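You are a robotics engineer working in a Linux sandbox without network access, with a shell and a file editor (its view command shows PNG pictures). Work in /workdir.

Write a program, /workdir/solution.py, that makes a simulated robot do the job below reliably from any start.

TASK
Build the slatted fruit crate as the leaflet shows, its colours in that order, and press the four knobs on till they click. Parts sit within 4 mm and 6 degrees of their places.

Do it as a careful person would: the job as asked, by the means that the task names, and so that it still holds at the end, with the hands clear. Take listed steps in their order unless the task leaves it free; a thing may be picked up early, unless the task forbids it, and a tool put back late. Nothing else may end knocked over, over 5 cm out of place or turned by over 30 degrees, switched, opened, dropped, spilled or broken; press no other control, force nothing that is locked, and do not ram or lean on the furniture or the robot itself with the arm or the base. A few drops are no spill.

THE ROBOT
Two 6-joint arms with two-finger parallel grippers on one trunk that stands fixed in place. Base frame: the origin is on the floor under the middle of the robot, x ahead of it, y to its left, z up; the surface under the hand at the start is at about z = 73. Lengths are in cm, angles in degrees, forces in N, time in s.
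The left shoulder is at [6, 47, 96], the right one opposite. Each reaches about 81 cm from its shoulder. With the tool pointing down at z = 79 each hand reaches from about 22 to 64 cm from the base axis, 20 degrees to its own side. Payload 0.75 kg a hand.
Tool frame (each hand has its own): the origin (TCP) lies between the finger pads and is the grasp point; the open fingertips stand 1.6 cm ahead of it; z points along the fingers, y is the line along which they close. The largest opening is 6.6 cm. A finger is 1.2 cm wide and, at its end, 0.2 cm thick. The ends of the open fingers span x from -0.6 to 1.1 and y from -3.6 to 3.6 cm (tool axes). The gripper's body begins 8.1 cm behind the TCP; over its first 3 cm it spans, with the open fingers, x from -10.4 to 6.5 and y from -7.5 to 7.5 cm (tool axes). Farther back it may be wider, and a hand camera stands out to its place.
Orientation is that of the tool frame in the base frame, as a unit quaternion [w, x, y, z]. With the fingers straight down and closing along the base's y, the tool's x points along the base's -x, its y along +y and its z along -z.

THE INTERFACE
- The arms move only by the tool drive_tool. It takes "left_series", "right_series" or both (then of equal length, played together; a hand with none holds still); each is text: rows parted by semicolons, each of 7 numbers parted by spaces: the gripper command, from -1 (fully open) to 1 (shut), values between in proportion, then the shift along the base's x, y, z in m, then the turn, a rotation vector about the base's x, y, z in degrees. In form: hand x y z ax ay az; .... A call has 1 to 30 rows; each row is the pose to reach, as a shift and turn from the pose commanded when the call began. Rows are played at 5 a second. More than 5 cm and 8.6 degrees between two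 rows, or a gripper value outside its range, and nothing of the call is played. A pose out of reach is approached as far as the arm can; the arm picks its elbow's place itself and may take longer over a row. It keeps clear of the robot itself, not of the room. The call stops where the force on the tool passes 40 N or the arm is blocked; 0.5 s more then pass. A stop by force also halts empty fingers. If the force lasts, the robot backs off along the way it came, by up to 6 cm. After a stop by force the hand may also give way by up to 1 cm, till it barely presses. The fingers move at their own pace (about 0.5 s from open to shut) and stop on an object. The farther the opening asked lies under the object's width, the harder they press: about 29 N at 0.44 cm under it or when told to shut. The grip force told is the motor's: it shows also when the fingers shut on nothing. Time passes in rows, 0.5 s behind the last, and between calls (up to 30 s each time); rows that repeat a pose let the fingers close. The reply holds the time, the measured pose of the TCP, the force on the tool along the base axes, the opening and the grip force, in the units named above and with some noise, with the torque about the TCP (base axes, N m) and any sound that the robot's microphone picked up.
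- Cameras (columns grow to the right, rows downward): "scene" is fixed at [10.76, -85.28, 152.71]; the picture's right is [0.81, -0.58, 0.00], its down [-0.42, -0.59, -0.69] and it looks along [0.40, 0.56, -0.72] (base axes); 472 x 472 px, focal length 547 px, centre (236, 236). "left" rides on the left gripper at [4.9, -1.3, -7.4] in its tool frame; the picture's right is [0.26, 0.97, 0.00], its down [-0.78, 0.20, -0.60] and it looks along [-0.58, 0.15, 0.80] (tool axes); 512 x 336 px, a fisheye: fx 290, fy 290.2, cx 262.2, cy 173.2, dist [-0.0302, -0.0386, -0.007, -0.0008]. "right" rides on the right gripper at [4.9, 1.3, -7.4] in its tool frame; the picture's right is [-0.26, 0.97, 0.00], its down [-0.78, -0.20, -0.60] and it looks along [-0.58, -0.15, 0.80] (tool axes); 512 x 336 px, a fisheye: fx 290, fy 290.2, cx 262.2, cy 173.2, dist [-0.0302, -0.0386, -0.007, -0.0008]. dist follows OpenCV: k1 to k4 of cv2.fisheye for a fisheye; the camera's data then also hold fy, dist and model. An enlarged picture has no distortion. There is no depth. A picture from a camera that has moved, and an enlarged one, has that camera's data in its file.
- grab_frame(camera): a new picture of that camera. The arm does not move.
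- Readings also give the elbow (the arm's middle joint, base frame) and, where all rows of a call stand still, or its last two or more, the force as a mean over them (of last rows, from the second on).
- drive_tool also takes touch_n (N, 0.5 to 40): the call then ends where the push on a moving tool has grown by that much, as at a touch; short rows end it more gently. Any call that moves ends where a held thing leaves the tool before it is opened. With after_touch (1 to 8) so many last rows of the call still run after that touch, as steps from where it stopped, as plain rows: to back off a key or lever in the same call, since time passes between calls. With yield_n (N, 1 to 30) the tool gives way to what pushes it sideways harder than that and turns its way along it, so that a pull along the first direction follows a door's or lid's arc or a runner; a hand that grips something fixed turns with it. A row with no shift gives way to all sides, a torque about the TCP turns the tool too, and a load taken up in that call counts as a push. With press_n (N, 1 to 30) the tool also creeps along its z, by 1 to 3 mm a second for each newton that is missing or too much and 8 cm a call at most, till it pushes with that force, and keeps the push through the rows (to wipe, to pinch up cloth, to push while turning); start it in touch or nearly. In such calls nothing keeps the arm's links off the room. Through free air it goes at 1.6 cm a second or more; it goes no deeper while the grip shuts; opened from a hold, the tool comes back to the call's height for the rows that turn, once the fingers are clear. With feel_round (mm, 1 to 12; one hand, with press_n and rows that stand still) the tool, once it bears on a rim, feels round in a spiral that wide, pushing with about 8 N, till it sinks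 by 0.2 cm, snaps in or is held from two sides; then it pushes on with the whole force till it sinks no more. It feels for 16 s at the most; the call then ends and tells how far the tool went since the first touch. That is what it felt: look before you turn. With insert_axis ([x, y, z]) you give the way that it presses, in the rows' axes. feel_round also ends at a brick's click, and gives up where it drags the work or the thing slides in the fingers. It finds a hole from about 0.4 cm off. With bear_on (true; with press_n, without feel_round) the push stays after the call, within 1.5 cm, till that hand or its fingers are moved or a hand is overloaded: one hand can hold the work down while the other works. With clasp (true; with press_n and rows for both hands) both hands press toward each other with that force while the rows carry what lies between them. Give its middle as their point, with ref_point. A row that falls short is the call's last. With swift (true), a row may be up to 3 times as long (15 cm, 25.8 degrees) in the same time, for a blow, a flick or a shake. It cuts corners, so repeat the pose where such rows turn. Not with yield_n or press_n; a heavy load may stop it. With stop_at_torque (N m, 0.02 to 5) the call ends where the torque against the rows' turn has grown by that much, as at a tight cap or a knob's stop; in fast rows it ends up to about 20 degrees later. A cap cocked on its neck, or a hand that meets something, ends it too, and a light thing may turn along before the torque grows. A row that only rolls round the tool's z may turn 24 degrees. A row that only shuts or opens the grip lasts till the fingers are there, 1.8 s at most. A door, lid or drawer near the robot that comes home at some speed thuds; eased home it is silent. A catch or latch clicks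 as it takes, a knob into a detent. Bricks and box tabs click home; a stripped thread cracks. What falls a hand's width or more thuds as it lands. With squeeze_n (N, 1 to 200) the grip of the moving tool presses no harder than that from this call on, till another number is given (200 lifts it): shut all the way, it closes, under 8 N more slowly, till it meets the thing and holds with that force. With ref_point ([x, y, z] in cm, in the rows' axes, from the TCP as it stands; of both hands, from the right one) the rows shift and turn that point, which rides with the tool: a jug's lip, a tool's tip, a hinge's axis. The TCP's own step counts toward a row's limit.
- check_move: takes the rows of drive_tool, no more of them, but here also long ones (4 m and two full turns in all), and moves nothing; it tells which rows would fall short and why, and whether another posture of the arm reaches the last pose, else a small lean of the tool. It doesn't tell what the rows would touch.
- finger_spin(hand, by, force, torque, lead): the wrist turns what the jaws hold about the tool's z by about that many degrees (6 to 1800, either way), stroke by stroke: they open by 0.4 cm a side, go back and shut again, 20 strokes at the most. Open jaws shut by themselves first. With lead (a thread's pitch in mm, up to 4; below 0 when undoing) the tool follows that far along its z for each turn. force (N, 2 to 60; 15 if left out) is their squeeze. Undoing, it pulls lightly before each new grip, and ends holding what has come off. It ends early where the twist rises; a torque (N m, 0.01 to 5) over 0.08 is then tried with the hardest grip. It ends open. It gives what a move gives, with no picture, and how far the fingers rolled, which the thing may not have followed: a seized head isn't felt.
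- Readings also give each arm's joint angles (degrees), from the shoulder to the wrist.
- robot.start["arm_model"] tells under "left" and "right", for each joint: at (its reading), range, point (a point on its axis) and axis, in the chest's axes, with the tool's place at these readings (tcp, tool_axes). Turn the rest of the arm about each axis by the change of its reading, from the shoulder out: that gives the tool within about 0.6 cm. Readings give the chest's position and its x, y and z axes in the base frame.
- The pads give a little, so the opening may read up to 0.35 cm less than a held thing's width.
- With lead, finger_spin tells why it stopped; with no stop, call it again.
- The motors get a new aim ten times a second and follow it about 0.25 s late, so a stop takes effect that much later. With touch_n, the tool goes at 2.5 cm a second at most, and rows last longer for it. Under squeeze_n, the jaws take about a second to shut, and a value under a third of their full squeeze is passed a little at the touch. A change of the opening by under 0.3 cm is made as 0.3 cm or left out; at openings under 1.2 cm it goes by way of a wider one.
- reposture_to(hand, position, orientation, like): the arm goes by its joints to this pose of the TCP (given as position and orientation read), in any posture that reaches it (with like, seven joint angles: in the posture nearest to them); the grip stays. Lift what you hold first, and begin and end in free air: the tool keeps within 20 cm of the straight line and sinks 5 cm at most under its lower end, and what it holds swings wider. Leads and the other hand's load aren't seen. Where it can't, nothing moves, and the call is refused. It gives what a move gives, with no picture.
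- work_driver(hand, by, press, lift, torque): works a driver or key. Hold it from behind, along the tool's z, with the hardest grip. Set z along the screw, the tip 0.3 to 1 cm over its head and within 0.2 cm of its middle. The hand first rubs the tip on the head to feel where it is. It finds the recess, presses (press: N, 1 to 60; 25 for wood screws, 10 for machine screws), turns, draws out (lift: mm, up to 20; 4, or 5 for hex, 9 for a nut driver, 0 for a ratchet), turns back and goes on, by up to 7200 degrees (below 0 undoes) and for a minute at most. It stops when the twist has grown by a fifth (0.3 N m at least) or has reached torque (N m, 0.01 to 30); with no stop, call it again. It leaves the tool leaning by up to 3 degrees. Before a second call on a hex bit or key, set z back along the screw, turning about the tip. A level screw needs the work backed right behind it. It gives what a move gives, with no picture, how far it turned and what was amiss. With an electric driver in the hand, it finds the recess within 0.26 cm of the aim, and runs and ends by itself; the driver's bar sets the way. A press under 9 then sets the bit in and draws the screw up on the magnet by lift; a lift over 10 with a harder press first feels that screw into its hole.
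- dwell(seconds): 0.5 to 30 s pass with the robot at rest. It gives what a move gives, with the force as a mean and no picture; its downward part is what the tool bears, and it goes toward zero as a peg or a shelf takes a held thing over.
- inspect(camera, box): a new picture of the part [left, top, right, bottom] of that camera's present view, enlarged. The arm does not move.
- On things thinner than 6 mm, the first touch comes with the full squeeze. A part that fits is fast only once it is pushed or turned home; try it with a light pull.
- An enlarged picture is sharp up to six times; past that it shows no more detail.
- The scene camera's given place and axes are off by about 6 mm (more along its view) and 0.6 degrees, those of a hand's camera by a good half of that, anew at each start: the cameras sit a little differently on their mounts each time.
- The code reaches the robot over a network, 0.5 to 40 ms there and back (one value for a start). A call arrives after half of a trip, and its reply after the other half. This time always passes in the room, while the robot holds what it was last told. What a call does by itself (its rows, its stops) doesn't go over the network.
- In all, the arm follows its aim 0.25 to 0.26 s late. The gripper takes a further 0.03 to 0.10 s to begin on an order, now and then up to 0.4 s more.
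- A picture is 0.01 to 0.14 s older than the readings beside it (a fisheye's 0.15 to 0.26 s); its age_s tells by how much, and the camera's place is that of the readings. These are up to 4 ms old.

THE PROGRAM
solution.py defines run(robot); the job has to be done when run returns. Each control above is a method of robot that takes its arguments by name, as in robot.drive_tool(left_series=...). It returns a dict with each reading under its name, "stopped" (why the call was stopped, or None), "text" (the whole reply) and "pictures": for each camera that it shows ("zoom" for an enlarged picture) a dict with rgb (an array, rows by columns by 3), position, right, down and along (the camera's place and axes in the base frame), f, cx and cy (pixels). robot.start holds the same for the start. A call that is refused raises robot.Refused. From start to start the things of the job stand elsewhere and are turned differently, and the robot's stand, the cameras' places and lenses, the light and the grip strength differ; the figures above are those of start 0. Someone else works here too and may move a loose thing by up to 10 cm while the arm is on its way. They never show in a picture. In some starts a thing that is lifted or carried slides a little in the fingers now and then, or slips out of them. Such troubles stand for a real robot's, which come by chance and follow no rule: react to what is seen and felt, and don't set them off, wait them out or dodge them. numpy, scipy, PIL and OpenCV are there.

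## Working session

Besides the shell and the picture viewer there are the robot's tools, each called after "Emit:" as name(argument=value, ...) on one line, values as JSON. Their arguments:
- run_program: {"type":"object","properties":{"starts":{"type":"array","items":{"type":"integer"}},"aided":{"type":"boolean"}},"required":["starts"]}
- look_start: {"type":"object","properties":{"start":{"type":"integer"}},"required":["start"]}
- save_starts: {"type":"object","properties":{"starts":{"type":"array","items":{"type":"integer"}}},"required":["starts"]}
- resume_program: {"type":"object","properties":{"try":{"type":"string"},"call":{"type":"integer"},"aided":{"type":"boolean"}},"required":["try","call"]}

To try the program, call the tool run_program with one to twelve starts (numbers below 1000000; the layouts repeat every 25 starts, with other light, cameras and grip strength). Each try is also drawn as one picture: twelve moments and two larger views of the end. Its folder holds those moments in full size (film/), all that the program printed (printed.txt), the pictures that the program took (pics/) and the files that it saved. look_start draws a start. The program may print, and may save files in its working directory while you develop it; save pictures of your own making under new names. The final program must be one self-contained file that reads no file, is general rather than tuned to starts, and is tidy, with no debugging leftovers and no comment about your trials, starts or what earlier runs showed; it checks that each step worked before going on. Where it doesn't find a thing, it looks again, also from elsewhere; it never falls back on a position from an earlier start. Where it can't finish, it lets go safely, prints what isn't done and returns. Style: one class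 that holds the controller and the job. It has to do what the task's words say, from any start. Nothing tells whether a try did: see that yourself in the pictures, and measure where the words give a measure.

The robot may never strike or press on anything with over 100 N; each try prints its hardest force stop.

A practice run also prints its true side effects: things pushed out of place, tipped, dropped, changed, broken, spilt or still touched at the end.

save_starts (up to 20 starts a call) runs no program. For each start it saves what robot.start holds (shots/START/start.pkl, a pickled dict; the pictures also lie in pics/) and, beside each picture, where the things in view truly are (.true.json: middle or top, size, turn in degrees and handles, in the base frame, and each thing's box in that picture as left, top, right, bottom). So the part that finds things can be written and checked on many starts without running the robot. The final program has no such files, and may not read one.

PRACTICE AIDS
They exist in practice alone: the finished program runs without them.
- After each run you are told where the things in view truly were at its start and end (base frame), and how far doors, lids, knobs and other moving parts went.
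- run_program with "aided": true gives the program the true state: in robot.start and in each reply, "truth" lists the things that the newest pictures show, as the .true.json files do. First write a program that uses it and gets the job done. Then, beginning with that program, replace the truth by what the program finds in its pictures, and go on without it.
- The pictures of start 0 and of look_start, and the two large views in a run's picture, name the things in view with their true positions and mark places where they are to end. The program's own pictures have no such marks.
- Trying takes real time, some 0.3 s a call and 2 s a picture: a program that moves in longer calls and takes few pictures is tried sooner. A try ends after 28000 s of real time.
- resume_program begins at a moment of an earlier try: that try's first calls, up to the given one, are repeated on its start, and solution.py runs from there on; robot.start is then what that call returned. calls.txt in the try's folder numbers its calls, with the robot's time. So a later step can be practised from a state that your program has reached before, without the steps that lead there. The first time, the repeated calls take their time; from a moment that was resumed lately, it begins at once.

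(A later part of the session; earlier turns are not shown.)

```bash
cd /workdir; cat runs/008*/printed.txt | cut -c1-250
```

```text
(np.float64(30.58685338507379), np.float64(29.99424111392052), np.float64(19.971634885506994)) 11.2204893822167 11.231756239432336 [ 60.67  20.06  57.58   0.06 103.18  60.69] [60.7, 20.0, 0.0, 57.7, 0.0, 103.1, 60.6]
[36, -24] [ 37.48   8.14 104.6    0.    67.26  37.48]
  e [-4.01 -3.24  0.98] [-4.02 -3.25 -1.37] q [-0.05 -0.39  0.42  0.06  0.8  -0.07] off [ 0.3   1.09 -0.72 -0.26 -1.    0.37]
  e [-1.9  -0.58  1.74] [-1.91 -0.19  0.56] q [-0.   -0.24  0.01  0.22  0.5  -0.2 ] off [ 0.29  1.21  0.29 -0.24 -1.25  0.22]
  e [-0.5  -0.28  0.6 ] [-0.5  -1.06  0.6 ] q [ 0.05 -0.11  0.03 -0.1   0.15  0.31] off [-0.03  1.25  0.26 -0.14 -1.26  0.04]
  e [-0.13 -0.37 -0.32] [-0.14 -1.15 -0.71] q [-0.2  -0.08  0.19  0.27 -0.16 -0.07] off [-0.05  1.29  0.08 -0.07 -1.05 -0.23]
  e [-3.24 -2.23 -0.64] [-3.26 -1.46 -3.38] q [ 0.03  0.07  0.16  0.03  0.76 -0.21] off [ 0.26  1.2  -0.75 -0.21 -0.56  0.15]
  e [ 0.13 -0.23  0.26] [ 0.13 -0.24 -0.52] q [-0.07  0.15 -0.23  0.05  0.33 -0.09] off [-0.04 -0.85 -0.48 -0.15 -1.43  0.22]
 descend
  e [0.44 0.65 0.62] [0.43 0.26 1.01] q [-0.04 -0.08 -0.03  0.12 -0.12  0.03] off [ 0.3   1.3   0.17 -0.22 -1.21  0.16]
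  e [0.27 0.25 0.08] [ 0.26  0.65 -0.31] q [-0.08  0.08 -0.12  0.18  0.05 -0.27] off [ 0.37  1.19  0.28 -0.37 -1.3   0.23]
  e [-0.53 -0.23  0.58] [-0.54  0.56  0.19] q [-0.05 -0.11  0.05  0.18  0.08 -0.37] off [ 0.4   1.33  0.2  -0.5  -1.37  0.54]
  e [-0.36 -1.08 -0.08] [-0.37 -0.69  0.31] q [-0.05 -0.2   0.3  -0.08 -0.19 -0.12] off [ 0.43  1.49 -0.09 -0.36 -1.16  0.54]
  e [-1.1   0.98  0.2 ] [-1.1   0.59  0.2 ] q [ 0.05 -0.19  0.26  0.34 -0.27 -0.04] off [ 0.36  1.63 -0.25 -0.33 -0.94  0.55]
[46, -22] [ 32.01  25.06  79.21   0.    75.73 -57.99]
  e [-0.81 -0.74 -7.42] [  0.26  -0.76 -10.21] q [-0.12  1.52 -0.87  0.18  1.15  0.18] off [ 0.49  0.05  0.32 -0.56 -1.48  0.36]
  e [2.36 1.38 0.38] [ 0.97  1.37 -1.  ] q [ 0.07  0.92 -1.5  -0.13  1.14 -0.31] off [ 0.39 -1.72  1.33 -0.38 -2.16  0.06]
  e [ 1.11 -0.62 -1.72] [ 1.66 -0.63 -3.1 ] q [-0.04  0.55 -0.5  -0.22  0.37  0.17] off [-0.02 -2.    1.38 -0.01 -2.19  0.24]
  e [-0.21  0.02 -2.46] [-0.76  0.02 -2.18] q [-0.11  0.29 -0.    0.29  0.01 -0.34] off [ 0.52 -2.13  1.23 -0.37 -2.09  0.31]
  e [-0.69  0.05 -1.21] [-1.24  0.05 -0.66] q [-0.09  0.07  0.11  0.32  0.02 -0.33] off [ 0.57 -2.11  0.54 -0.74 -1.63  0.62]
  e [1.25 0.3  1.9 ] [1.25 0.3  1.9 ] q [-0.01  0.04 -0.44 -0.09  0.26  0.01] off [ 0.56 -2.13  0.51 -0.55 -1.88  0.51]
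 descend
  e [-0.8  -0.35 -2.09] [-0.8  -0.35 -2.64] q [-0.    0.22  0.08  0.04  0.06 -0.01] off [ 0.26  0.29  1.14 -0.32 -2.15  0.37]
  e [-0.82 -0.28 -1.06] [-0.82 -0.28 -0.78] q [-0.03 -0.08  0.34  0.12 -0.23 -0.06] off [ 0.29  0.44  0.83 -0.56 -1.9   0.42]
  e [ 0.06 -0.65 -0.09] [-0.22 -0.65 -0.64] q [-0.    0.01  0.02 -0.15  0.05 -0.04] off [ 0.56  0.41  0.91 -0.43 -2.02  0.4 ]
  e [-1.44  0.4  -0.  ] [-1.99  0.4   0.  ] q [ 0.1  -0.1   0.18  0.09  0.06 -0.1 ] off [ 0.16  0.51  0.74 -0.4  -2.07  0.46]
  e [ 0.12 -0.93  0.53] [ 0.12 -0.93  1.36] q [-0.18 -0.26  0.3   0.18 -0.24 -0.26] off [ 0.14  0.74  0.49 -0.66 -1.81  0.78]
[42, -4] [ 50.06  47.41  40.03   0.    92.56 140.06]
  e [-1.89  1.42 -8.24] [-1.33  1.46 -4.09] q [ 0.46  1.54 -1.48 -0.59  1.03  0.21] off [ 0.1  -0.88  1.85  0.22 -2.17  0.49]
  e [ 0.46  4.18 -1.26] [ 1.01  4.18 -0.98] q [ 0.42  1.01 -1.66 -0.49  0.36  0.21] off [-0.32 -3.13  2.24  0.54 -2.24 -0.  ]
  e [0.06 0.7  1.  ] [-0.22  0.7   1.  ] q [ 0.14 -0.08 -0.05 -0.25 -0.08  0.21] off [-0.34 -2.75  1.79  0.64 -2.05 -0.15]
  e [ 0.27 -0.02 -0.86] [ 0.27 -0.02 -0.58] q [ 0.07 -0.09  0.32 -0.24 -0.33  0.06] off [-0.37 -1.5   1.45  0.8  -1.75 -0.15]
  e [-0.19 -0.1  -3.3 ] [-0.74 -0.1  -3.3 ] q [ 0.02 -0.15  0.91  0.   -0.76  0.18] off [-0.36 -0.26  0.5   0.73 -1.1   0.03]
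  e [ 0.32 -2.02 -2.08] [ 0.32 -2.02 -0.7 ] q [-0.03 -0.17  0.66 -0.32 -0.23 -0.05] off [-0.03 -0.14  0.11  0.38 -1.09 -0.08]
 descend
  e [-2.17  0.68 -3.46] [-2.17  0.68 -3.18] q [ 0.16 -0.04  0.72  0.14 -0.46  0.16] off [ 0.07 -0.16  0.83  0.6  -1.38  0.06]
  e [ 2.85 -3.1  -0.35] [ 2.84 -3.09  1.87] q [-0.12  0.06 -0.12 -0.79  0.25 -0.12] off [-0.24 -1.52  1.17  0.18 -1.77  0.02]
  e [-1.44 -0.1  -3.7 ] [-1.99 -0.1  -3.7 ] q [ 0.16 -0.4   1.45 -0.13 -1.16  0.33] off [-0.04  0.23 -0.32  0.76 -0.53  0.22]
  e [-0.94  0.65  4.61] [-1.22  0.65  4.06] q [ 0.08 -0.35 -0.2   0.1   0.43  0.15] off [-0.36  0.47  0.31  0.62 -1.31 -0.16]
  e [ 1.64 -1.12  1.24] [ 1.08 -1.12  1.52] q [-0.15 -0.03 -0.2  -0.12  0.24  0.03] off [-0.18  0.39  0.45  0.06 -1.42 -0.15]
[38, -18] [ 42.18  17.61  90.93   0.    71.46 -47.82]
  e [-0.8  -2.65 -0.41] [-0.52 -2.65  0.14] q [-0.53 -0.07  0.17  0.68  0.4  -0.61] off [ 0.53  0.45  0.14 -0.65 -1.75  0.93]
  e [0.96 1.22 4.42] [1.52 1.22 5.8 ] q [-0.15 -0.1  -0.78  0.37  0.67 -0.09] off [ 0.53  0.53  1.17 -0.82 -2.3   0.84]
  e [0.24 0.25 0.79] [0.79 0.25 1.34] q [-0.01 -0.13  0.02  0.01 -0.12  0.15] off [ 0.5   0.63  0.92 -0.72 -1.98  0.67]
  e [ 0.03  0.5  -0.33] [-1.08  0.49  0.78] q [-0.05 -0.11  0.19  0.25 -0.29 -0.46] off [ 0.19  0.7   0.74 -0.29 -1.72  0.32]
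  e [-1.29 -1.77 -1.7 ] [-2.41 -1.78 -3.64] q [-0.07  0.34 -0.09  0.07  0.67 -0.42] off [ 0.56  0.33  0.28 -0.78 -1.83  1.13]
  e [0.38 0.6  9.75] [ 1.47  0.58 11.98] q [ 0.09 -1.23 -0.18 -0.19  0.26  0.48] off [ 0.45 -1.54  0.98 -0.58 -2.07  0.53]
 descend
  e [-1.55  0.56  0.84] [0.68 0.52 3.6 ] q [-0.37 -0.21  0.05  1.1   0.11 -0.09] off [ 0.14  0.64  0.87 -0.45 -2.1   0.27]
  e [0.17 0.12 0.14] [0.45 0.12 0.42] q [-0.01 -0.05  0.03  0.01 -0.1   0.07] off [ 0.49  0.62  0.86 -0.64 -1.97  0.6 ]
  e [-0.43 -0.38 -0.26] [-0.15 -0.38  0.02] q [-0.01 -0.15  0.28  0.01 -0.24  0.07] off [ 0.26  0.76  0.59 -0.38 -1.76  0.36]
  e [-0.43 -0.48 -0.06] [-0.15 -0.48  0.22] q [-0.02 -0.17  0.28  0.01 -0.22  0.06] off [ 0.27  0.89  0.39 -0.38 -1.61  0.37]
  e [-1.08 -0.42  0.26] [-0.8  -0.43 -0.02] q [ 0.05 -0.12  0.15 -0.01  0.08  0.14] off [ 0.21  0.95  0.32 -0.37 -1.75  0.3 ]
[[ 0.03 -1.91  0.26 -0.64 -1.73  0.24]
 [ 0.48  0.92  0.37 -0.12 -1.63  0.62]]
```

```bash
cd /workdir; ls -la . src dev runs; cat src/a_head.py; cat src/t_motion.py
```

```text
.:
total 40
drwxr-xr-x  8 agent agent 4096 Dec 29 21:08 .
drwxr-xr-x 22 root  root  4096 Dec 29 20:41 ..
drwxr-xr-x  3 agent agent 4096 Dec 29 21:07 dev
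drwxr-xr-x  2 agent agent 4096 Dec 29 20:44 pics
drwxr-xr-x  9 agent agent 4096 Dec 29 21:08 runs
drwxr-xr-x 14 agent agent 4096 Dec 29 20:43 shots
-rw-r--r--  1 agent agent 1926 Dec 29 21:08 solution.py
drwxr-xr-x  2 agent agent 4096 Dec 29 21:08 src
drwxr-xr-x  3 agent agent 4096 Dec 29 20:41 start0

dev:
total 36
drwxr-xr-x 3 agent agent 4096 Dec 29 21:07 .
drwxr-xr-x 8 agent agent 4096 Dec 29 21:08 ..
drwxr-xr-x 2 agent agent 4096 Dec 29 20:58 __pycache__
-rw-r--r-- 1 agent agent  531 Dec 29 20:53 an1.py
-rw-r--r-- 1 agent agent 2917 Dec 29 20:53 an2.py
-rw-r--r-- 1 agent agent 1764 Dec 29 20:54 an3.py
-rw-r--r-- 1 agent agent  903 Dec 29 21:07 an4.py
-rw-r--r-- 1 agent agent 3470 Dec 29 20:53 lib.py
-rw-r--r-- 1 agent agent  639 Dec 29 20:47 mont.py

runs:
total 36
drwxr-xr-x 9 agent agent 4096 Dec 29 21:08 .
drwxr-xr-x 8 agent agent 4096 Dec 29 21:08 ..
drwxr-xr-x 3 agent agent 4096 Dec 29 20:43 002_start1
drwxr-xr-x 4 agent agent 4096 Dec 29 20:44 003_start0
drwxr-xr-x 4 agent agent 4096 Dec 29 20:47 004_start0
drwxr-xr-x 4 agent agent 4096 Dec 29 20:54 005_start1
drwxr-xr-x 4 agent agent 4096 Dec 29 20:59 006_start0
drwxr-xr-x 4 agent agent 4096 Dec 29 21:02 007_start0
drwxr-xr-x 4 agent agent 4096 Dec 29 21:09 008_start5

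src:
total 16
drwxr-xr-x 2 agent agent 4096 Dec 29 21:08 .
drwxr-xr-x 8 agent agent 4096 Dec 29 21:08 ..
-rw-r--r-- 1 agent agent 2254 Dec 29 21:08 a_head.py
-rw-r--r-- 1 agent agent 3302 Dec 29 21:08 t_motion.py
"""Builds the slatted fruit crate: calibrates both arms on the slats' holes, maps the table, draws the
crate floor within the right arm's reach, threads the slats on its posts and presses the knobs on."""
import itertools
from types import SimpleNamespace as Record

import cv2
import numpy as np
from scipy.optimize import least_squares
from scipy.spatial.transform import Rotation

RAD = np.pi / 180
DOWN = np.diag([-1.0, 1.0, -1.0])


def turn(vector):
    vector = np.asarray(vector, float)
    return Rotation.from_rotvec(vector.reshape(-1, 3)).as_matrix().reshape(vector.shape + (3,))


def turn_of(matrix):
    return Rotation.from_matrix(matrix.reshape(-1, 3, 3)).as_rotvec().reshape(matrix.shape[:-1])


def about(axis, angle):
    """Rotation about x, y or z (0, 1, 2) by one angle or an array of them."""
    c, s = np.cos(angle), np.sin(angle)
    i, j = (axis + 1) % 3, (axis + 2) % 3
    matrix = np.zeros(np.shape(angle) + (3, 3))
    matrix[..., axis, axis] = 1
    matrix[..., i, i], matrix[..., i, j], matrix[..., j, i], matrix[..., j, j] = c, -s, s, c
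    return matrix


def frame(rotation=np.eye(3), place=(0, 0, 0)):
    pose = np.zeros(np.broadcast_shapes(np.shape(rotation)[:-2], np.shape(place)[:-1]) + (4, 4))
    pose[..., :3, :3], pose[..., :3, 3], pose[..., 3, 3] = rotation, place, 1
    return pose


def step_frame(step):
    return frame(turn(step[..., 3:]), step[..., :3])


def inverse(pose):
    back = np.swapaxes(pose[..., :3, :3], -1, -2)
    return frame(back, -(back @ pose[..., :3, 3:])[..., 0])


def carry(pose, points):
    """Points given in a pose's frame, in its parent's; many poses give one set each."""
    points = np.asarray(points, float)
    place = pose[..., :3, 3] if points.ndim == 1 or pose.ndim == 2 else pose[..., None, :3, 3]
    return points @ np.swapaxes(pose[..., :3, :3], -1, -2) + place


def shifted(pose, shift):
    return frame(pose[..., :3, :3], pose[..., :3, 3] + shift)


def length(vector):
    return np.linalg.norm(vector, axis=-1)


def unit(vector):
    return vector / (length(vector)[..., None] + 1e-12)


def wrap(angle, period=2 * np.pi):
    return (angle + period / 2) % period - period / 2


def yaw_of(pose):
    return np.arctan2(pose[..., 1, 0], pose[..., 0, 0])

class Motion:
    def __init__(self, robot):
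        self.robot = robot
        self.now = robot.start
        self.arms = {hand: self.new_arm(hand) for hand in ("left", "right")}

    def new_arm(self, hand):
        model = self.now["arm_model"][hand]
        point, tcp = np.array(model["point"]), np.array(model["tcp"])
        upper = point[3] - point[1]
        arm = Record(
            hand=hand, shoulder=point[1] + self.now["chest position"],
            links=(length(upper), length(point[5] - point[3]), length(tcp - point[5])),
            crook=np.arctan2(length(upper[:2]), upper[2]) - model["at"][1] * RAD,
            limits=np.delete(model["range"], 2, 0) * RAD, errors=np.zeros(22), opening=6.6,
            lead=np.outer([-1, 1], [0.25, 0.7, 0.3, 0.2, 0.2, 0.3]) * RAD)
        arm.aim = frame(DOWN, self.now[hand + "_position"])
        arm.mount = inverse(self.reading(arm)) @ self.camera_frame(self.now["pictures"][hand])
        return arm

    @staticmethod
    def camera_frame(picture):
        axes = np.array([picture["right"], picture["down"], picture["along"]]).T
        return frame(turn(turn_of(axes)), picture["position"])

    def reading(self, arm):
        w, x, y, z = self.now[arm.hand + "_orientation"]
        return frame(Rotation.from_quat([x, y, z, w]).as_matrix(), self.now[arm.hand + "_position"])

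    @staticmethod
    def forward(arm, q):
        upper, fore, hand = arm.links
        base = about(2, q[..., 0])
        forearm = base @ about(1, q[..., 1] + q[..., 2])
        tool = forearm @ about(2, q[..., 3]) @ about(1, q[..., 4]) @ about(2, q[..., 5])
        elbow = arm.shoulder + upper * (base @ about(1, q[..., 1] + arm.crook))[..., 2]
        return frame(tool, elbow + fore * forearm[..., 2] + hand * tool[..., 2])

    @staticmethod
    def joints(arm, pose):
        upper, fore, hand = arm.links
        wrist = pose[..., :3, 3] - hand * pose[..., :3, 2] - arm.shoulder
        bend = np.arccos(np.clip((length(wrist) ** 2 - upper ** 2 - fore ** 2) / (2 * upper * fore), -1, 1))
        swing = np.arctan2(wrist[..., 1], wrist[..., 0])
        lean = np.arctan2(length(wrist[..., :2]), wrist[..., 2])
        lean = lean - np.arctan2(fore * np.sin(bend), upper + fore * np.cos(bend))
        rest = np.swapaxes(about(2, swing) @ about(1, lean + bend), -1, -2) @ pose[..., :3, :3]
        return np.stack([swing, lean - arm.crook, bend + arm.crook, np.arctan2(rest[..., 1, 2], rest[..., 0, 2]),
                         np.arccos(np.clip(rest[..., 2, 2], -1, 1)),
                         np.arctan2(rest[..., 2, 1], -rest[..., 2, 0])], -1)

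    def play(self, arm, poses, **options):
        for first in range(0, len(poses), 30):
            batch = np.array(poses[first:first + 30])
            rows = np.column_stack([np.full(len(batch), 1 - arm.opening / 3.3), (batch[:, :3, 3] - arm.aim[:3, 3]) / 100,
                                    turn_of(batch[:, :3, :3] @ arm.aim[:3, :3].T) / RAD])
            series = ";".join(" ".join(f"{value:.5f}" for value in row) for row in rows)
            self.now = self.robot.drive_tool(**{arm.hand + "_series": series}, **options)
            arm.aim = batch[-1]
            if self.now["stopped"]:
                arm.aim = self.reading(arm)
                return False
        return True
```

```bash
cd /workdir; cat dev/lib.py; cat dev/an2.py; cat dev/an3.py; cat solution.py; cat dev/mont.py
```

```text
import numpy as np, pickle, cv2
from scipy.spatial.transform import Rotation as Rot
J=[0,1,3,4,5,6]
def rv(v): return cv2.Rodrigues(np.asarray(v,float))[0]
def lg(R): return Rot.from_matrix(R).as_rotvec()
def T(R=None,p=None):
    M=np.eye(4)
    if R is not None: M[:3,:3]=R
    if p is not None: M[:3,3]=p
    return M
def inv(M): return T(M[:3,:3].T,-M[:3,:3].T@M[:3,3])
def orth(R):
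    u,s,v=np.linalg.svd(R); return u@v
def Rz(d): return rv([0,0,np.radians(d)])
def Ry(d): return rv([0,np.radians(d),0])
def Rx(d): return rv([np.radians(d),0,0])
DOWN=np.diag([-1.,1,-1])
def pose_of(r,h):
    w,x,y,z=r[h+'_orientation']; return T(Rot.from_quat([x,y,z,w]).as_matrix(),r[h+'_position'])
def campose(p): return T(orth(np.array([p['right'],p['down'],p['along']]).T),p['position'])
class Kin:
    def __init__(s,start,h):
        m=start['arm_model'][h]; c=np.array(start['chest position'])
        s.q0=np.radians(m['at'])[J]; s.lim=np.radians(m['range'])[J]
        s.pt=np.array(m['point'])[J]+c; s.ax=np.array(m['axis'])[J]; s.ax/=np.linalg.norm(s.ax,axis=1)[:,None]
        s.T0=T(orth(np.array(m['tool_axes']).T),np.array(m['tcp'])+c)
    def fk(s,q,jac=False):
        M=np.eye(4); A=[];P=[]
        for i in range(6):
            A.append(M[:3,:3]@s.ax[i]); P.append(M[:3,:3]@s.pt[i]+M[:3,3])
            R=rv(s.ax[i]*(q[i]-s.q0[i])); M=M@T(R,s.pt[i]-R@s.pt[i])
        M=M@s.T0
        if not jac: return M
        A=np.array(A);P=np.array(P)
        return M,np.vstack([np.cross(A,M[:3,3]-P).T,A.T]),P,A
    def ik(s,G,q):
        q=q.copy(); W=np.array([1,1,1,20,20,20.])
        for it in range(60):
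            M,Jc,_,_=s.fk(q,True); e=np.r_[G[:3,3]-M[:3,3],lg(G[:3,:3]@M[:3,:3].T)]*W
            if np.abs(e).max()<1e-4: return q
            Jw=Jc*W[:,None]; d=np.linalg.solve(Jw.T@Jw+0.01*np.eye(6),Jw.T@e); q+=d/max(1,np.abs(d).max()/0.3)
        return None
class Arm:
    def __init__(s,robot,h):
        s.robot=robot;s.h=h;s.k=Kin(robot.start,h);s.r=robot.start;s.cmd=pose_of(s.r,h);s.g=-1
    @property
    def pose(s): return pose_of(s.r,s.h)
    @property
    def q(s): return np.radians(s.r[s.h+'_joint angles'])[J]
    def play(s,poses,**k):
        for i in range(0,len(poses),30):
            rows=[np.r_[s.g,(P[:3,3]-s.cmd[:3,3])/100,np.degrees(lg(P[:3,:3]@s.cmd[:3,:3].T))] for P in poses[i:i+30]]
            s.r=s.robot.drive_tool(**{s.h+'_series':';'.join(' '.join('%.5f'%v for v in x) for x in rows)},**k)
            s.cmd=poses[i:i+30][-1].copy()
            if s.r['stopped']: print('STOP',s.r['stopped']); s.cmd=s.pose; break
        return s.r
    def go(s,G,step=3.0,hold=1,**k):
        d=G[:3,3]-s.cmd[:3,3]; w=lg(G[:3,:3]@s.cmd[:3,:3].T)
        n=int(max(1,np.ceil(np.linalg.norm(d)/step),np.ceil(np.degrees(np.linalg.norm(w))/7)))
        return s.play([T(rv(w*i/n)@s.cmd[:3,:3],s.cmd[:3,3]+d*i/n) for i in range(1,n+1)]+[G]*hold,**k)
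    def grip(s,g,**k):
        s.g=g; return s.play([s.cmd]*2,**k)
def proj(pic,Pc):
    Pc=np.asarray(Pc,float)
    if pic.get('model')=='fisheye':
        r=np.hypot(Pc[...,0],Pc[...,1])+1e-12; t=np.arctan2(r,Pc[...,2]); k=pic['dist']; t2=t*t
        d=t*(1+t2*(k[0]+t2*(k[1]+t2*(k[2]+t2*k[3]))))/r
        return np.stack([pic['f']*d*Pc[...,0]+pic['cx'],pic['fy']*d*Pc[...,1]+pic['cy']],-1)
    return np.stack([pic['f']*Pc[...,0]/Pc[...,2]+pic['cx'],pic['f']*Pc[...,1]/Pc[...,2]+pic['cy']],-1)
def ap(M,P): return np.asarray(P)@M[:3,:3].T+M[:3,3]
def ex(x): return T(rv(x[3:6]),x[:3])
import sys; sys.path.insert(0,'/workdir/dev')
from lib import *
from scipy.optimize import least_squares
np.set_printoptions(precision=2,suppress=True,linewidth=200)
st,log=pickle.load(open(sys.argv[1]+'/log.pkl','rb'))
print(type(st['truth']), st['truth'].keys() if isinstance(st['truth'],dict) else st['truth'][0])
tr=st['truth']
H=[]
for t in tr:
    if 'slat' in t['name'] and t['tilt']==0:
        d=Rz(t['yaw'])@np.array([t['size'][0]/2-1.1,0,0]); c=np.array([*t['centre'][:2],t['foot_top_z'][0]+1.4])
        H+=[c+d,c-d]
H=np.array(H)
def blobs(rgb):
    v=rgb.max(2).astype(np.float32); bg=cv2.morphologyEx(v,cv2.MORPH_CLOSE,cv2.getStructuringElement(cv2.MORPH_ELLIPSE,(17,17)))
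    k=(bg-v)/(bg+10); n,l,s,c=cv2.connectedComponentsWithStats((k>0.42).astype(np.uint8)); out=[]
    for i in range(1,n):
        x,y,w,h,a=s[i]
        if a<8 or max(w,h)>17 or a<0.55*w*h or max(w,h)>2.2*min(w,h) or x<3 or y<3 or x+w>509 or y+h>333: continue
        m=cv2.dilate((l==i).astype(np.uint8),np.ones((3,3)))>0
        ww=np.clip((k-0.2)/0.4,0,1)*m; yy,xx=np.nonzero(ww); w_=ww[yy,xx]
        if bg[y+h//2,x+w//2]<90: continue
        out.append([(xx*w_).sum()/w_.sum(),(yy*w_).sum()/w_.sum()])
    return np.array(out)
obs=[]
for L in log:
    p=L['pic']; C=campose(p); B=blobs(p['rgb'])
    best=None
    g=np.radians(np.arange(-7,7.1,1))
    Pc=ap(inv(C),H); ok=Pc[:,2]>0.45*np.linalg.norm(Pc,axis=1)
    for a in g:
      for b in g:
        for c in g[::2]:
            uv=proj(p,Pc[ok]@rv([a,b,c]).T); d=np.linalg.norm(uv[:,None]-B,axis=2).min(1); s=np.exp(-d**2/50).sum()
            if best is None or s>best[0]: best=(s,np.r_[0,0,0,a,b,c])
    x=best[1]
    for th in (9,4,2):
        uv=proj(p,ap(ex(x),Pc)); d=np.linalg.norm(uv[:,None]-B,axis=2); j=d.argmin(1); i=np.nonzero((d.min(1)<th)&ok)[0]
        r=least_squares(lambda x:(proj(p,ap(ex(x),Pc[i]))-B[j[i]]).ravel(),x,loss='soft_l1'); x=r.x
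    obs.append([inv(ex(x)@inv(C)),i,B[j[i]]])
for it in range(6):
    for h in range(len(H)):
        v=[(inv(o[0]),L['pic'],o[2][list(o[1]).index(h)]) for o,L in zip(obs,log) if h in o[1]]
        if len(v)<8: continue
        H0=H[h].copy()
        H[h,:2]=least_squares(lambda x:np.concatenate([proj(p,ap(M,np.r_[x,H0[2]]))-u for M,p,u in v]),H0[:2],loss='soft_l1',f_scale=.3).x
    for o,L in zip(obs,log):
        M=inv(o[0]); r=least_squares(lambda x:(proj(L['pic'],ap(ex(x)@M,H[o[1]]))-o[2]).ravel(),np.zeros(6),loss='soft_l1',f_scale=.3); o[0]=inv(ex(r.x)@M); L['rms']=np.sqrt((r.fun**2).mean()); L['n']=len(o[1]); L['C']=o[0]
print(H[:12])
for L in log:
    C=campose(L['pic']); P=pose_of(L['r'],'right'); Pt=L['C']@inv(C)@P
    if L['tag']!='big' or np.random.rand()<.3: print(L['tag'].ljust(6),L['n'],'%.2f'%L['rms'],'dp',Pt[:3,3]-P[:3,3],'dr',np.degrees(lg(Pt[:3,:3]@P[:3,:3].T)))
    L['pic']={k:v for k,v in L['pic'].items() if k!='rgb'}
pickle.dump((st,log),open(sys.argv[1]+'/log2.pkl','wb'))
import sys; sys.path.insert(0,'/workdir/dev')
from lib import *
from scipy.optimize import least_squares
np.set_printoptions(precision=2,suppress=True,linewidth=200)
st,log=pickle.load(open(sys.argv[1]+'/log2.pkl','rb'))
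k=Kin(st,'right')
log=[L for L in log if L['rms']<0.3 and L['n']>=9]
print(len(log))
Ms=[]
for L in log:
    r=L['r']; P=pose_of(r,'right'); C=campose(L['pic']); Ms.append(inv(P)@C)
Ms=np.array(Ms); print(Ms[:,:3,3].mean(0),Ms[:,:3,3].std(0)); M0=T(orth(Ms[:,:3,:3].mean(0)),Ms[:,:3,3].mean(0)); print(np.round(M0,4).tolist())
for L in log:
    P=campose(L['pic'])@inv(M0); q=k.ik(P,np.radians(L['r']['right_joint angles'])[J]); L['q']=q
    M,Jc,Pt,A=k.fk(q,True); g=np.array([0,0,-1.])
    pts=[(Pt[1]+Pt[2])/2*0.4+0.6*Pt[2],(Pt[2]+Pt[4])/2,ap(M,[0,0,-11])]; ms=[0.8,0.7,0.9]; first=[1,2,5]
    tau=np.zeros(6)
    for p,m,f in zip(pts,ms,first):
        for j in range(f+1): tau[j]+=A[j]@np.cross(p-Pt[j],g*m*9.81)/100
    L['tau']=tau
print(np.array([L['tau'] for L in log]).std(0))
def res(x,use):
    out=[]
    for L in log:
        q=L['q']+np.radians(x[:6])+np.radians(x[12:18])*L['tau']*use[0]+np.radians(x[24:30])*np.sign(L['tau'])*use[2]+x[30:36]*0.01*L['q']*use[3]
        C=ex(np.r_[x[18:21],np.radians(x[21:24])]*use[1])@k.fk(q)@M0@ex(np.r_[x[6:9],np.radians(x[9:12])])
        out.append(np.r_[C[:3,3]-L['C'][:3,3],np.degrees(lg(C[:3,:3]@L['C'][:3,:3].T))*0.4])
    return np.r_[np.ravel(out),x*0.01]
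for use in ([0,0,0,0],[1,0,0,0],[0,0,1,0],[1,0,1,0],[1,1,1,0],[1,1,1,1]):
    r=least_squares(res,np.zeros(36),args=(use,),loss='soft_l1',f_scale=0.05); e=r.fun[:-36].reshape(-1,6)
    big=np.array([L['tag']=='big' for L in log])
    print(use,'rms',np.sqrt((e[big]**2).mean(0))*[1,1,1,2.5,2.5,2.5]); print(r.x.reshape(-1,6))
import sys,pickle
exec(open('/workdir/src/a_head.py').read()); exec(open('/workdir/src/t_motion.py').read())
np.set_printoptions(precision=2,suppress=True,linewidth=200)
def run(robot):
    m=Motion(robot); a=m.arms['right']; print(a.links,a.crook/RAD,m.arms['left'].crook/RAD,m.joints(a,m.reading(a))/RAD,m.now['right_joint angles'])
    log=[]
    def q(): return m.joints(a,m.reading(a))
    def to(qc,n=None,hold=0,**k):
        q0=m.joints(a,a.aim); qb=q()
        P=m.forward(a,qc); n=n or int(np.ceil(max(length(P[:3,3]-a.aim[:3,3])/3.5,np.abs(qc-q0).max()/(5*RAD),1e-3)))
        m.play(a,[m.forward(a,q0+(qc-q0)*i/n) for i in range(1,n+1)]+[P]*hold,**k)
        log.append((q0,qb,qc,q(),n,hold)); return qb
    def err(G):
        P=m.reading(a); H=np.array([[4,0,1.75],[-15.6,0,1.75]]); return (carry(P,H)-carry(G,H))*10
    def servo(G,hold=0,n=None):
        qt=m.joints(a,G); e=qt-q(); qc=m.joints(a,a.aim)
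        big=np.abs(e)>np.array([.02,.06,.03,.06,.06,.08])*RAD
        lead=np.where(e>0,a.lead[1],a.lead[0])
        new=np.where(big,qt+lead,qt+a.lead.mean(0))
        qb=to(new,hold=hold,n=n); moved=q()-qb; off=new-q()
        for j in range(6):
            if big[j]:
                s=int(e[j]>0)
                if abs(moved[j])>0.04*RAD or (off[j]-a.lead[s,j])*np.sign(e[j])>0: a.lead[s,j]+=0.7*(off[j]-a.lead[s,j])
        E=err(G); print('  e',E[0],E[1],'q',(q()-qt)/RAD,'off',off/RAD)
    for xy,yaw in (([36,-24],0),([46,-22],90),([42,-4],-90),([38,-18],90)):
        G=frame(about(2,yaw*RAD)@DOWN,[*xy,93.3]); print(xy,m.joints(a,G)/RAD)
        to(m.joints(a,shifted(G,[-8,-10,5])))
        servo(shifted(G,[0,0,2.5]),hold=1)
        for dz in (1.0,0.3,0,0,0): servo(shifted(G,[0,0,dz]))
        print(' descend')
        for dz in (-0.7,-1.5,-3,-5.5,-8): servo(shifted(G,[0,0,dz]),n=2)
        to(m.joints(a,shifted(G,[0,0,5])))
    print(a.lead/RAD)
    pickle.dump(log,open('log.pkl','wb'))
import sys,glob
from PIL import Image, ImageDraw
# usage: mont.py out cols cell files...
out=sys.argv[1]; cols=int(sys.argv[2]); cell=int(sys.argv[3]); fs=sys.argv[4:]
ims=[]
for f in fs:
    im=Image.open(f).convert('RGB'); s=cell/max(im.size); im=im.resize((int(im.width*s),int(im.height*s)),Image.LANCZOS)
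    ImageDraw.Draw(im).text((2,2),f.split('/')[-1][:-4],fill=(255,255,0)); ims.append(im)
rows=[ims[i:i+cols] for i in range(0,len(ims),cols)]
hs=[max(i.height for i in r) for r in rows]
W=Image.new('RGB',(cell*cols,sum(hs))); y=0
for r,h in zip(rows,hs):
    for j,im in enumerate(r): W.paste(im,(j*cell,y))
    y+=h
W.save(out)
```

View /workdir/start0/pics/000_scene.png

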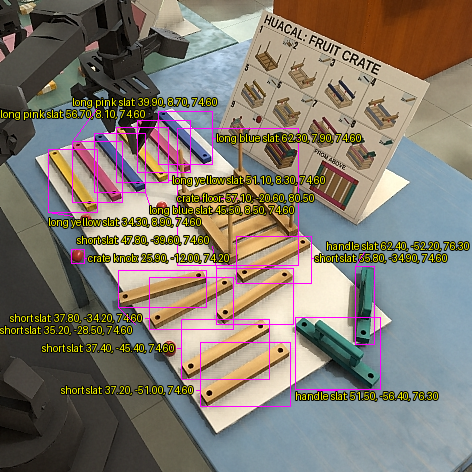

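```bash
cd /workdir; python dev/mont.py /tmp/m.png 4 400 shots/{0,1,2,3,4,5,6,7,8,9,10,11}/pics/*scene*.png; ls shots/0/pics; cat shots/0/pics/*scene*.true.json | head -c 3000; ls runs/*/ runs/00{3,6,7}*/pics
```

```text
000_left.json
000_left.png
000_left.true.json
000_right.json
000_right.png
000_right.true.json
000_scene.json
000_scene.png
000_scene.true.json
{"time_s": 0.0, "things": [{"name": "crate floor", "centre": [57.1, -20.6, 80.5], "size": [21.8, 15.8, 13.2], "yaw": -96.0, "tilt": 0, "foot_top_z": [73.9, 87.1], "box": [177, 128, 298, 265]}, {"name": "short slat", "centre": [37.8, -34.2, 74.6], "size": [15.8, 2.2, 1.4], "yaw": -2.0, "tilt": 0, "foot_top_z": [73.9, 75.3], "box": [149, 277, 233, 329]}, {"name": "short slat", "centre": [35.2, -28.5, 74.6], "size": [15.8, 2.2, 1.4], "yaw": -15.0, "tilt": 0, "foot_top_z": [73.9, 75.3], "box": [118, 270, 206, 307]}, {"name": "long blue slat", "centre": [62.3, 7.9, 74.6], "size": [21.8, 2.2, 1.4], "yaw": -92.0, "tilt": 0, "foot_top_z": [73.9, 75.3], "box": [158, 111, 212, 164]}, {"name": "long blue slat", "centre": [45.5, 8.5, 74.6], "size": [21.8, 2.2, 1.4], "yaw": -92.0, "tilt": 0, "foot_top_z": [73.9, 75.3], "box": [94, 133, 145, 192]}, {"name": "short slat", "centre": [37.4, -45.4, 74.6], "size": [15.8, 2.2, 1.4], "yaw": -2.0, "tilt": 0, "foot_top_z": [73.9, 75.3], "box": [181, 319, 269, 379]}, {"name": "short slat", "centre": [37.2, -51.0, 74.6], "size": [15.8, 2.2, 1.4], "yaw": -2.0, "tilt": 0, "foot_top_z": [73.9, 75.3], "box": [200, 342, 290, 406]}, {"name": "long yellow slat", "centre": [51.1, 8.3, 74.6], "size": [21.8, 2.2, 1.4], "yaw": -92.0, "tilt": 0, "foot_top_z": [73.9, 75.3], "box": [116, 127, 168, 182]}, {"name": "long yellow slat", "centre": [34.3, 8.9, 74.6], "size": [21.8, 2.2, 1.4], "yaw": -92.0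, "tilt": 0, "foot_top_z": [73.9, 75.3], "box": [48, 149, 97, 212]}, {"name": "short slat", "centre": [55.8, -34.9, 74.6], "size": [15.8, 2.2, 1.4], "yaw": -2.0, "tilt": 0, "foot_top_z": [73.9, 75.3], "box": [236, 236, 311, 283]}, {"name": "short slat", "centre": [47.8, -39.6, 74.6], "size": [15.8, 2.2, 1.4], "yaw": 2.0, "tilt": 0, "foot_top_z": [73.9, 75.3], "box": [216, 268, 293, 324]}, {"name": "long pink slat", "centre": [56.7, 8.1, 74.6], "size": [21.8, 2.2, 1.4], "yaw": -92.0, "tilt": 0, "foot_top_z": [73.9, 75.3], "box": [137, 120, 190, 172]}, {"name": "long pink slat", "centre": [39.9, 8.7, 74.6], "size": [21.8, 2.2, 1.4], "yaw": -92.0, "tilt": 0, "foot_top_z": [73.9, 75.3], "box": [72, 141, 122, 202]}, {"name": "handle slat", "centre": [62.4, -52.2, 76.3], "size": [15.8, 2.2, 4.8], "yaw": -138.0, "tilt": 0, "foot_top_z": [73.9, 78.7], "box": [355, 266, 374, 344]}, {"name": "handle slat", "centre": [51.5, -56.4, 76.3], "size": [15.8, 2.2, 4.8], "yaw": -81.0, "tilt": 0, "foot_top_z": [73.9, 78.7], "box": [295, 317, 380, 389]}, {"name": "crate knob", "centre": [25.9, -12.0, 74.2], "size": [2.3, 2.3, 2.2], "yaw": 142.0, "tilt": 112, "foot_top_z": [72.3, 76.1], "box": [71, 249, 84, 263]}]}runs/002_start1/:
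pics

runs/003_start0/:
calls.txt
film
film.png
pics
printed.txt
solution.py

runs/003_start0/pics:
000_left.json
000_left.png
000_right.json
000_right.png
000_scene.json
000_scene.png
001_zoom.json
001_zoom.png
002_zoom.json
002_zoom.png
003_zoom.json
003_zoom.png
004_zoom.json
004_zoom.png
005_zoom.json
005_zoom.png
006_zoom.json
006_zoom.png
007_zoom.json
007_zoom.png
008_zoom.json
008_zoom.png
009_zoom.json
009_zoom.png
010_right.json
010_right.png

runs/004_start0/:
calls.txt
film
film.png
pics
printed.txt
solution.py

runs/005_start1/:
calls.txt
film
film.png
log.pkl
log2.pkl
pics
printed.txt
solution.py

runs/006_start0/:
calls.txt
film
film.png
pics
printed.txt
solution.py

runs/006_start0/pics:
000_left.json
000_left.png
000_right.json
000_right.png
000_scene.json
000_scene.png
003_right.json
003_right.png
007_right.json
007_right.png
008_scene.json
008_scene.png
010_scene.json
010_scene.png
012_scene.json
012_scene.png
019_right.json
019_right.png
024_right.json
024_right.png
025_zoom.json
025_zoom.png
026_scene.json
026_scene.png
027_zoom.json
027_zoom.png
031_left.json
031_left.png
032_zoom.json
032_zoom.png
034_zoom.json
034_zoom.png

runs/007_start0/:
calls.txt
film
film.png
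pics
printed.txt
solution.py

runs/007_start0/pics:
000_left.json
000_left.png
000_right.json
000_right.png
000_scene.json
000_scene.png
005_right.json
005_right.png
006_zoom.json
006_zoom.png
007_right.json
007_right.png
008_zoom.json
008_zoom.png
013_right.json
013_right.png
014_zoom.json
014_zoom.png
019_right.json
019_right.png
020_zoom.json
020_zoom.png
025_right.json
025_right.png
026_zoom.json
026_zoom.png
031_right.json
031_right.png
032_zoom.json
032_zoom.png
037_right.json
037_right.png
038_zoom.json
038_zoom.png
043_right.json
043_right.png
044_zoom.json
044_zoom.png
048_left.json
048_left.png
049_zoom.json
049_zoom.png
052_left.json
052_left.png
053_zoom.json
053_zoom.png
054_left.json
054_left.png
055_zoom.json
055_zoom.png
057_left.json
057_left.png
058_zoom.json
058_zoom.png

runs/008_start5/:
calls.txt
film
film.png
log.pkl
pics
printed.txt
solution.py
```

View /tmp/m.png

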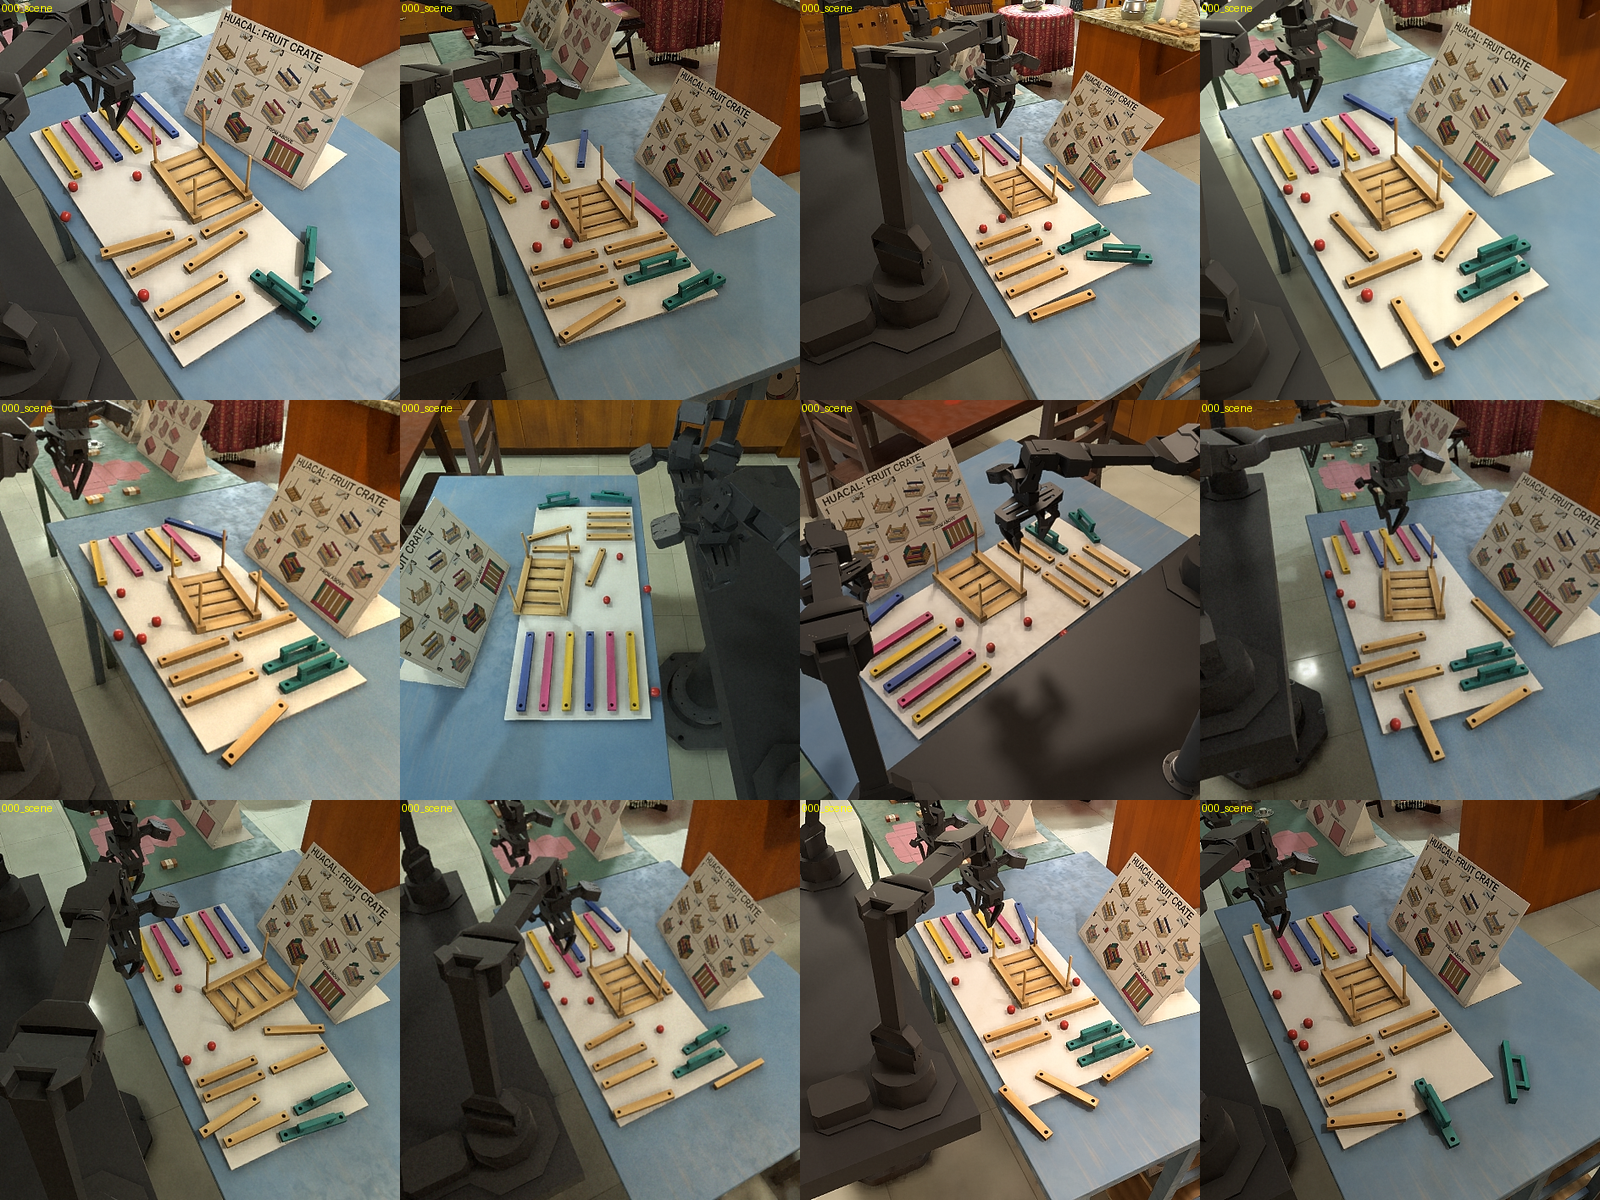

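```bash
cd /workdir; python dev/mont.py /tmp/m.png 4 440 runs/007_start0/pics/{005_right,006_zoom,013_right,014_zoom,025_right,026_zoom,043_right,044_zoom,048_left,049_zoom,054_left,055_zoom}.png runs/006_start0/pics/{019_right,024_right,025_zoom,027_zoom}.png; python dev/mont.py /tmp/m2.png 3 472 runs/003_start0/pics/00{1,2,3,4,5,6,7,8,9}_zoom.png
```

```text
(no output)
```

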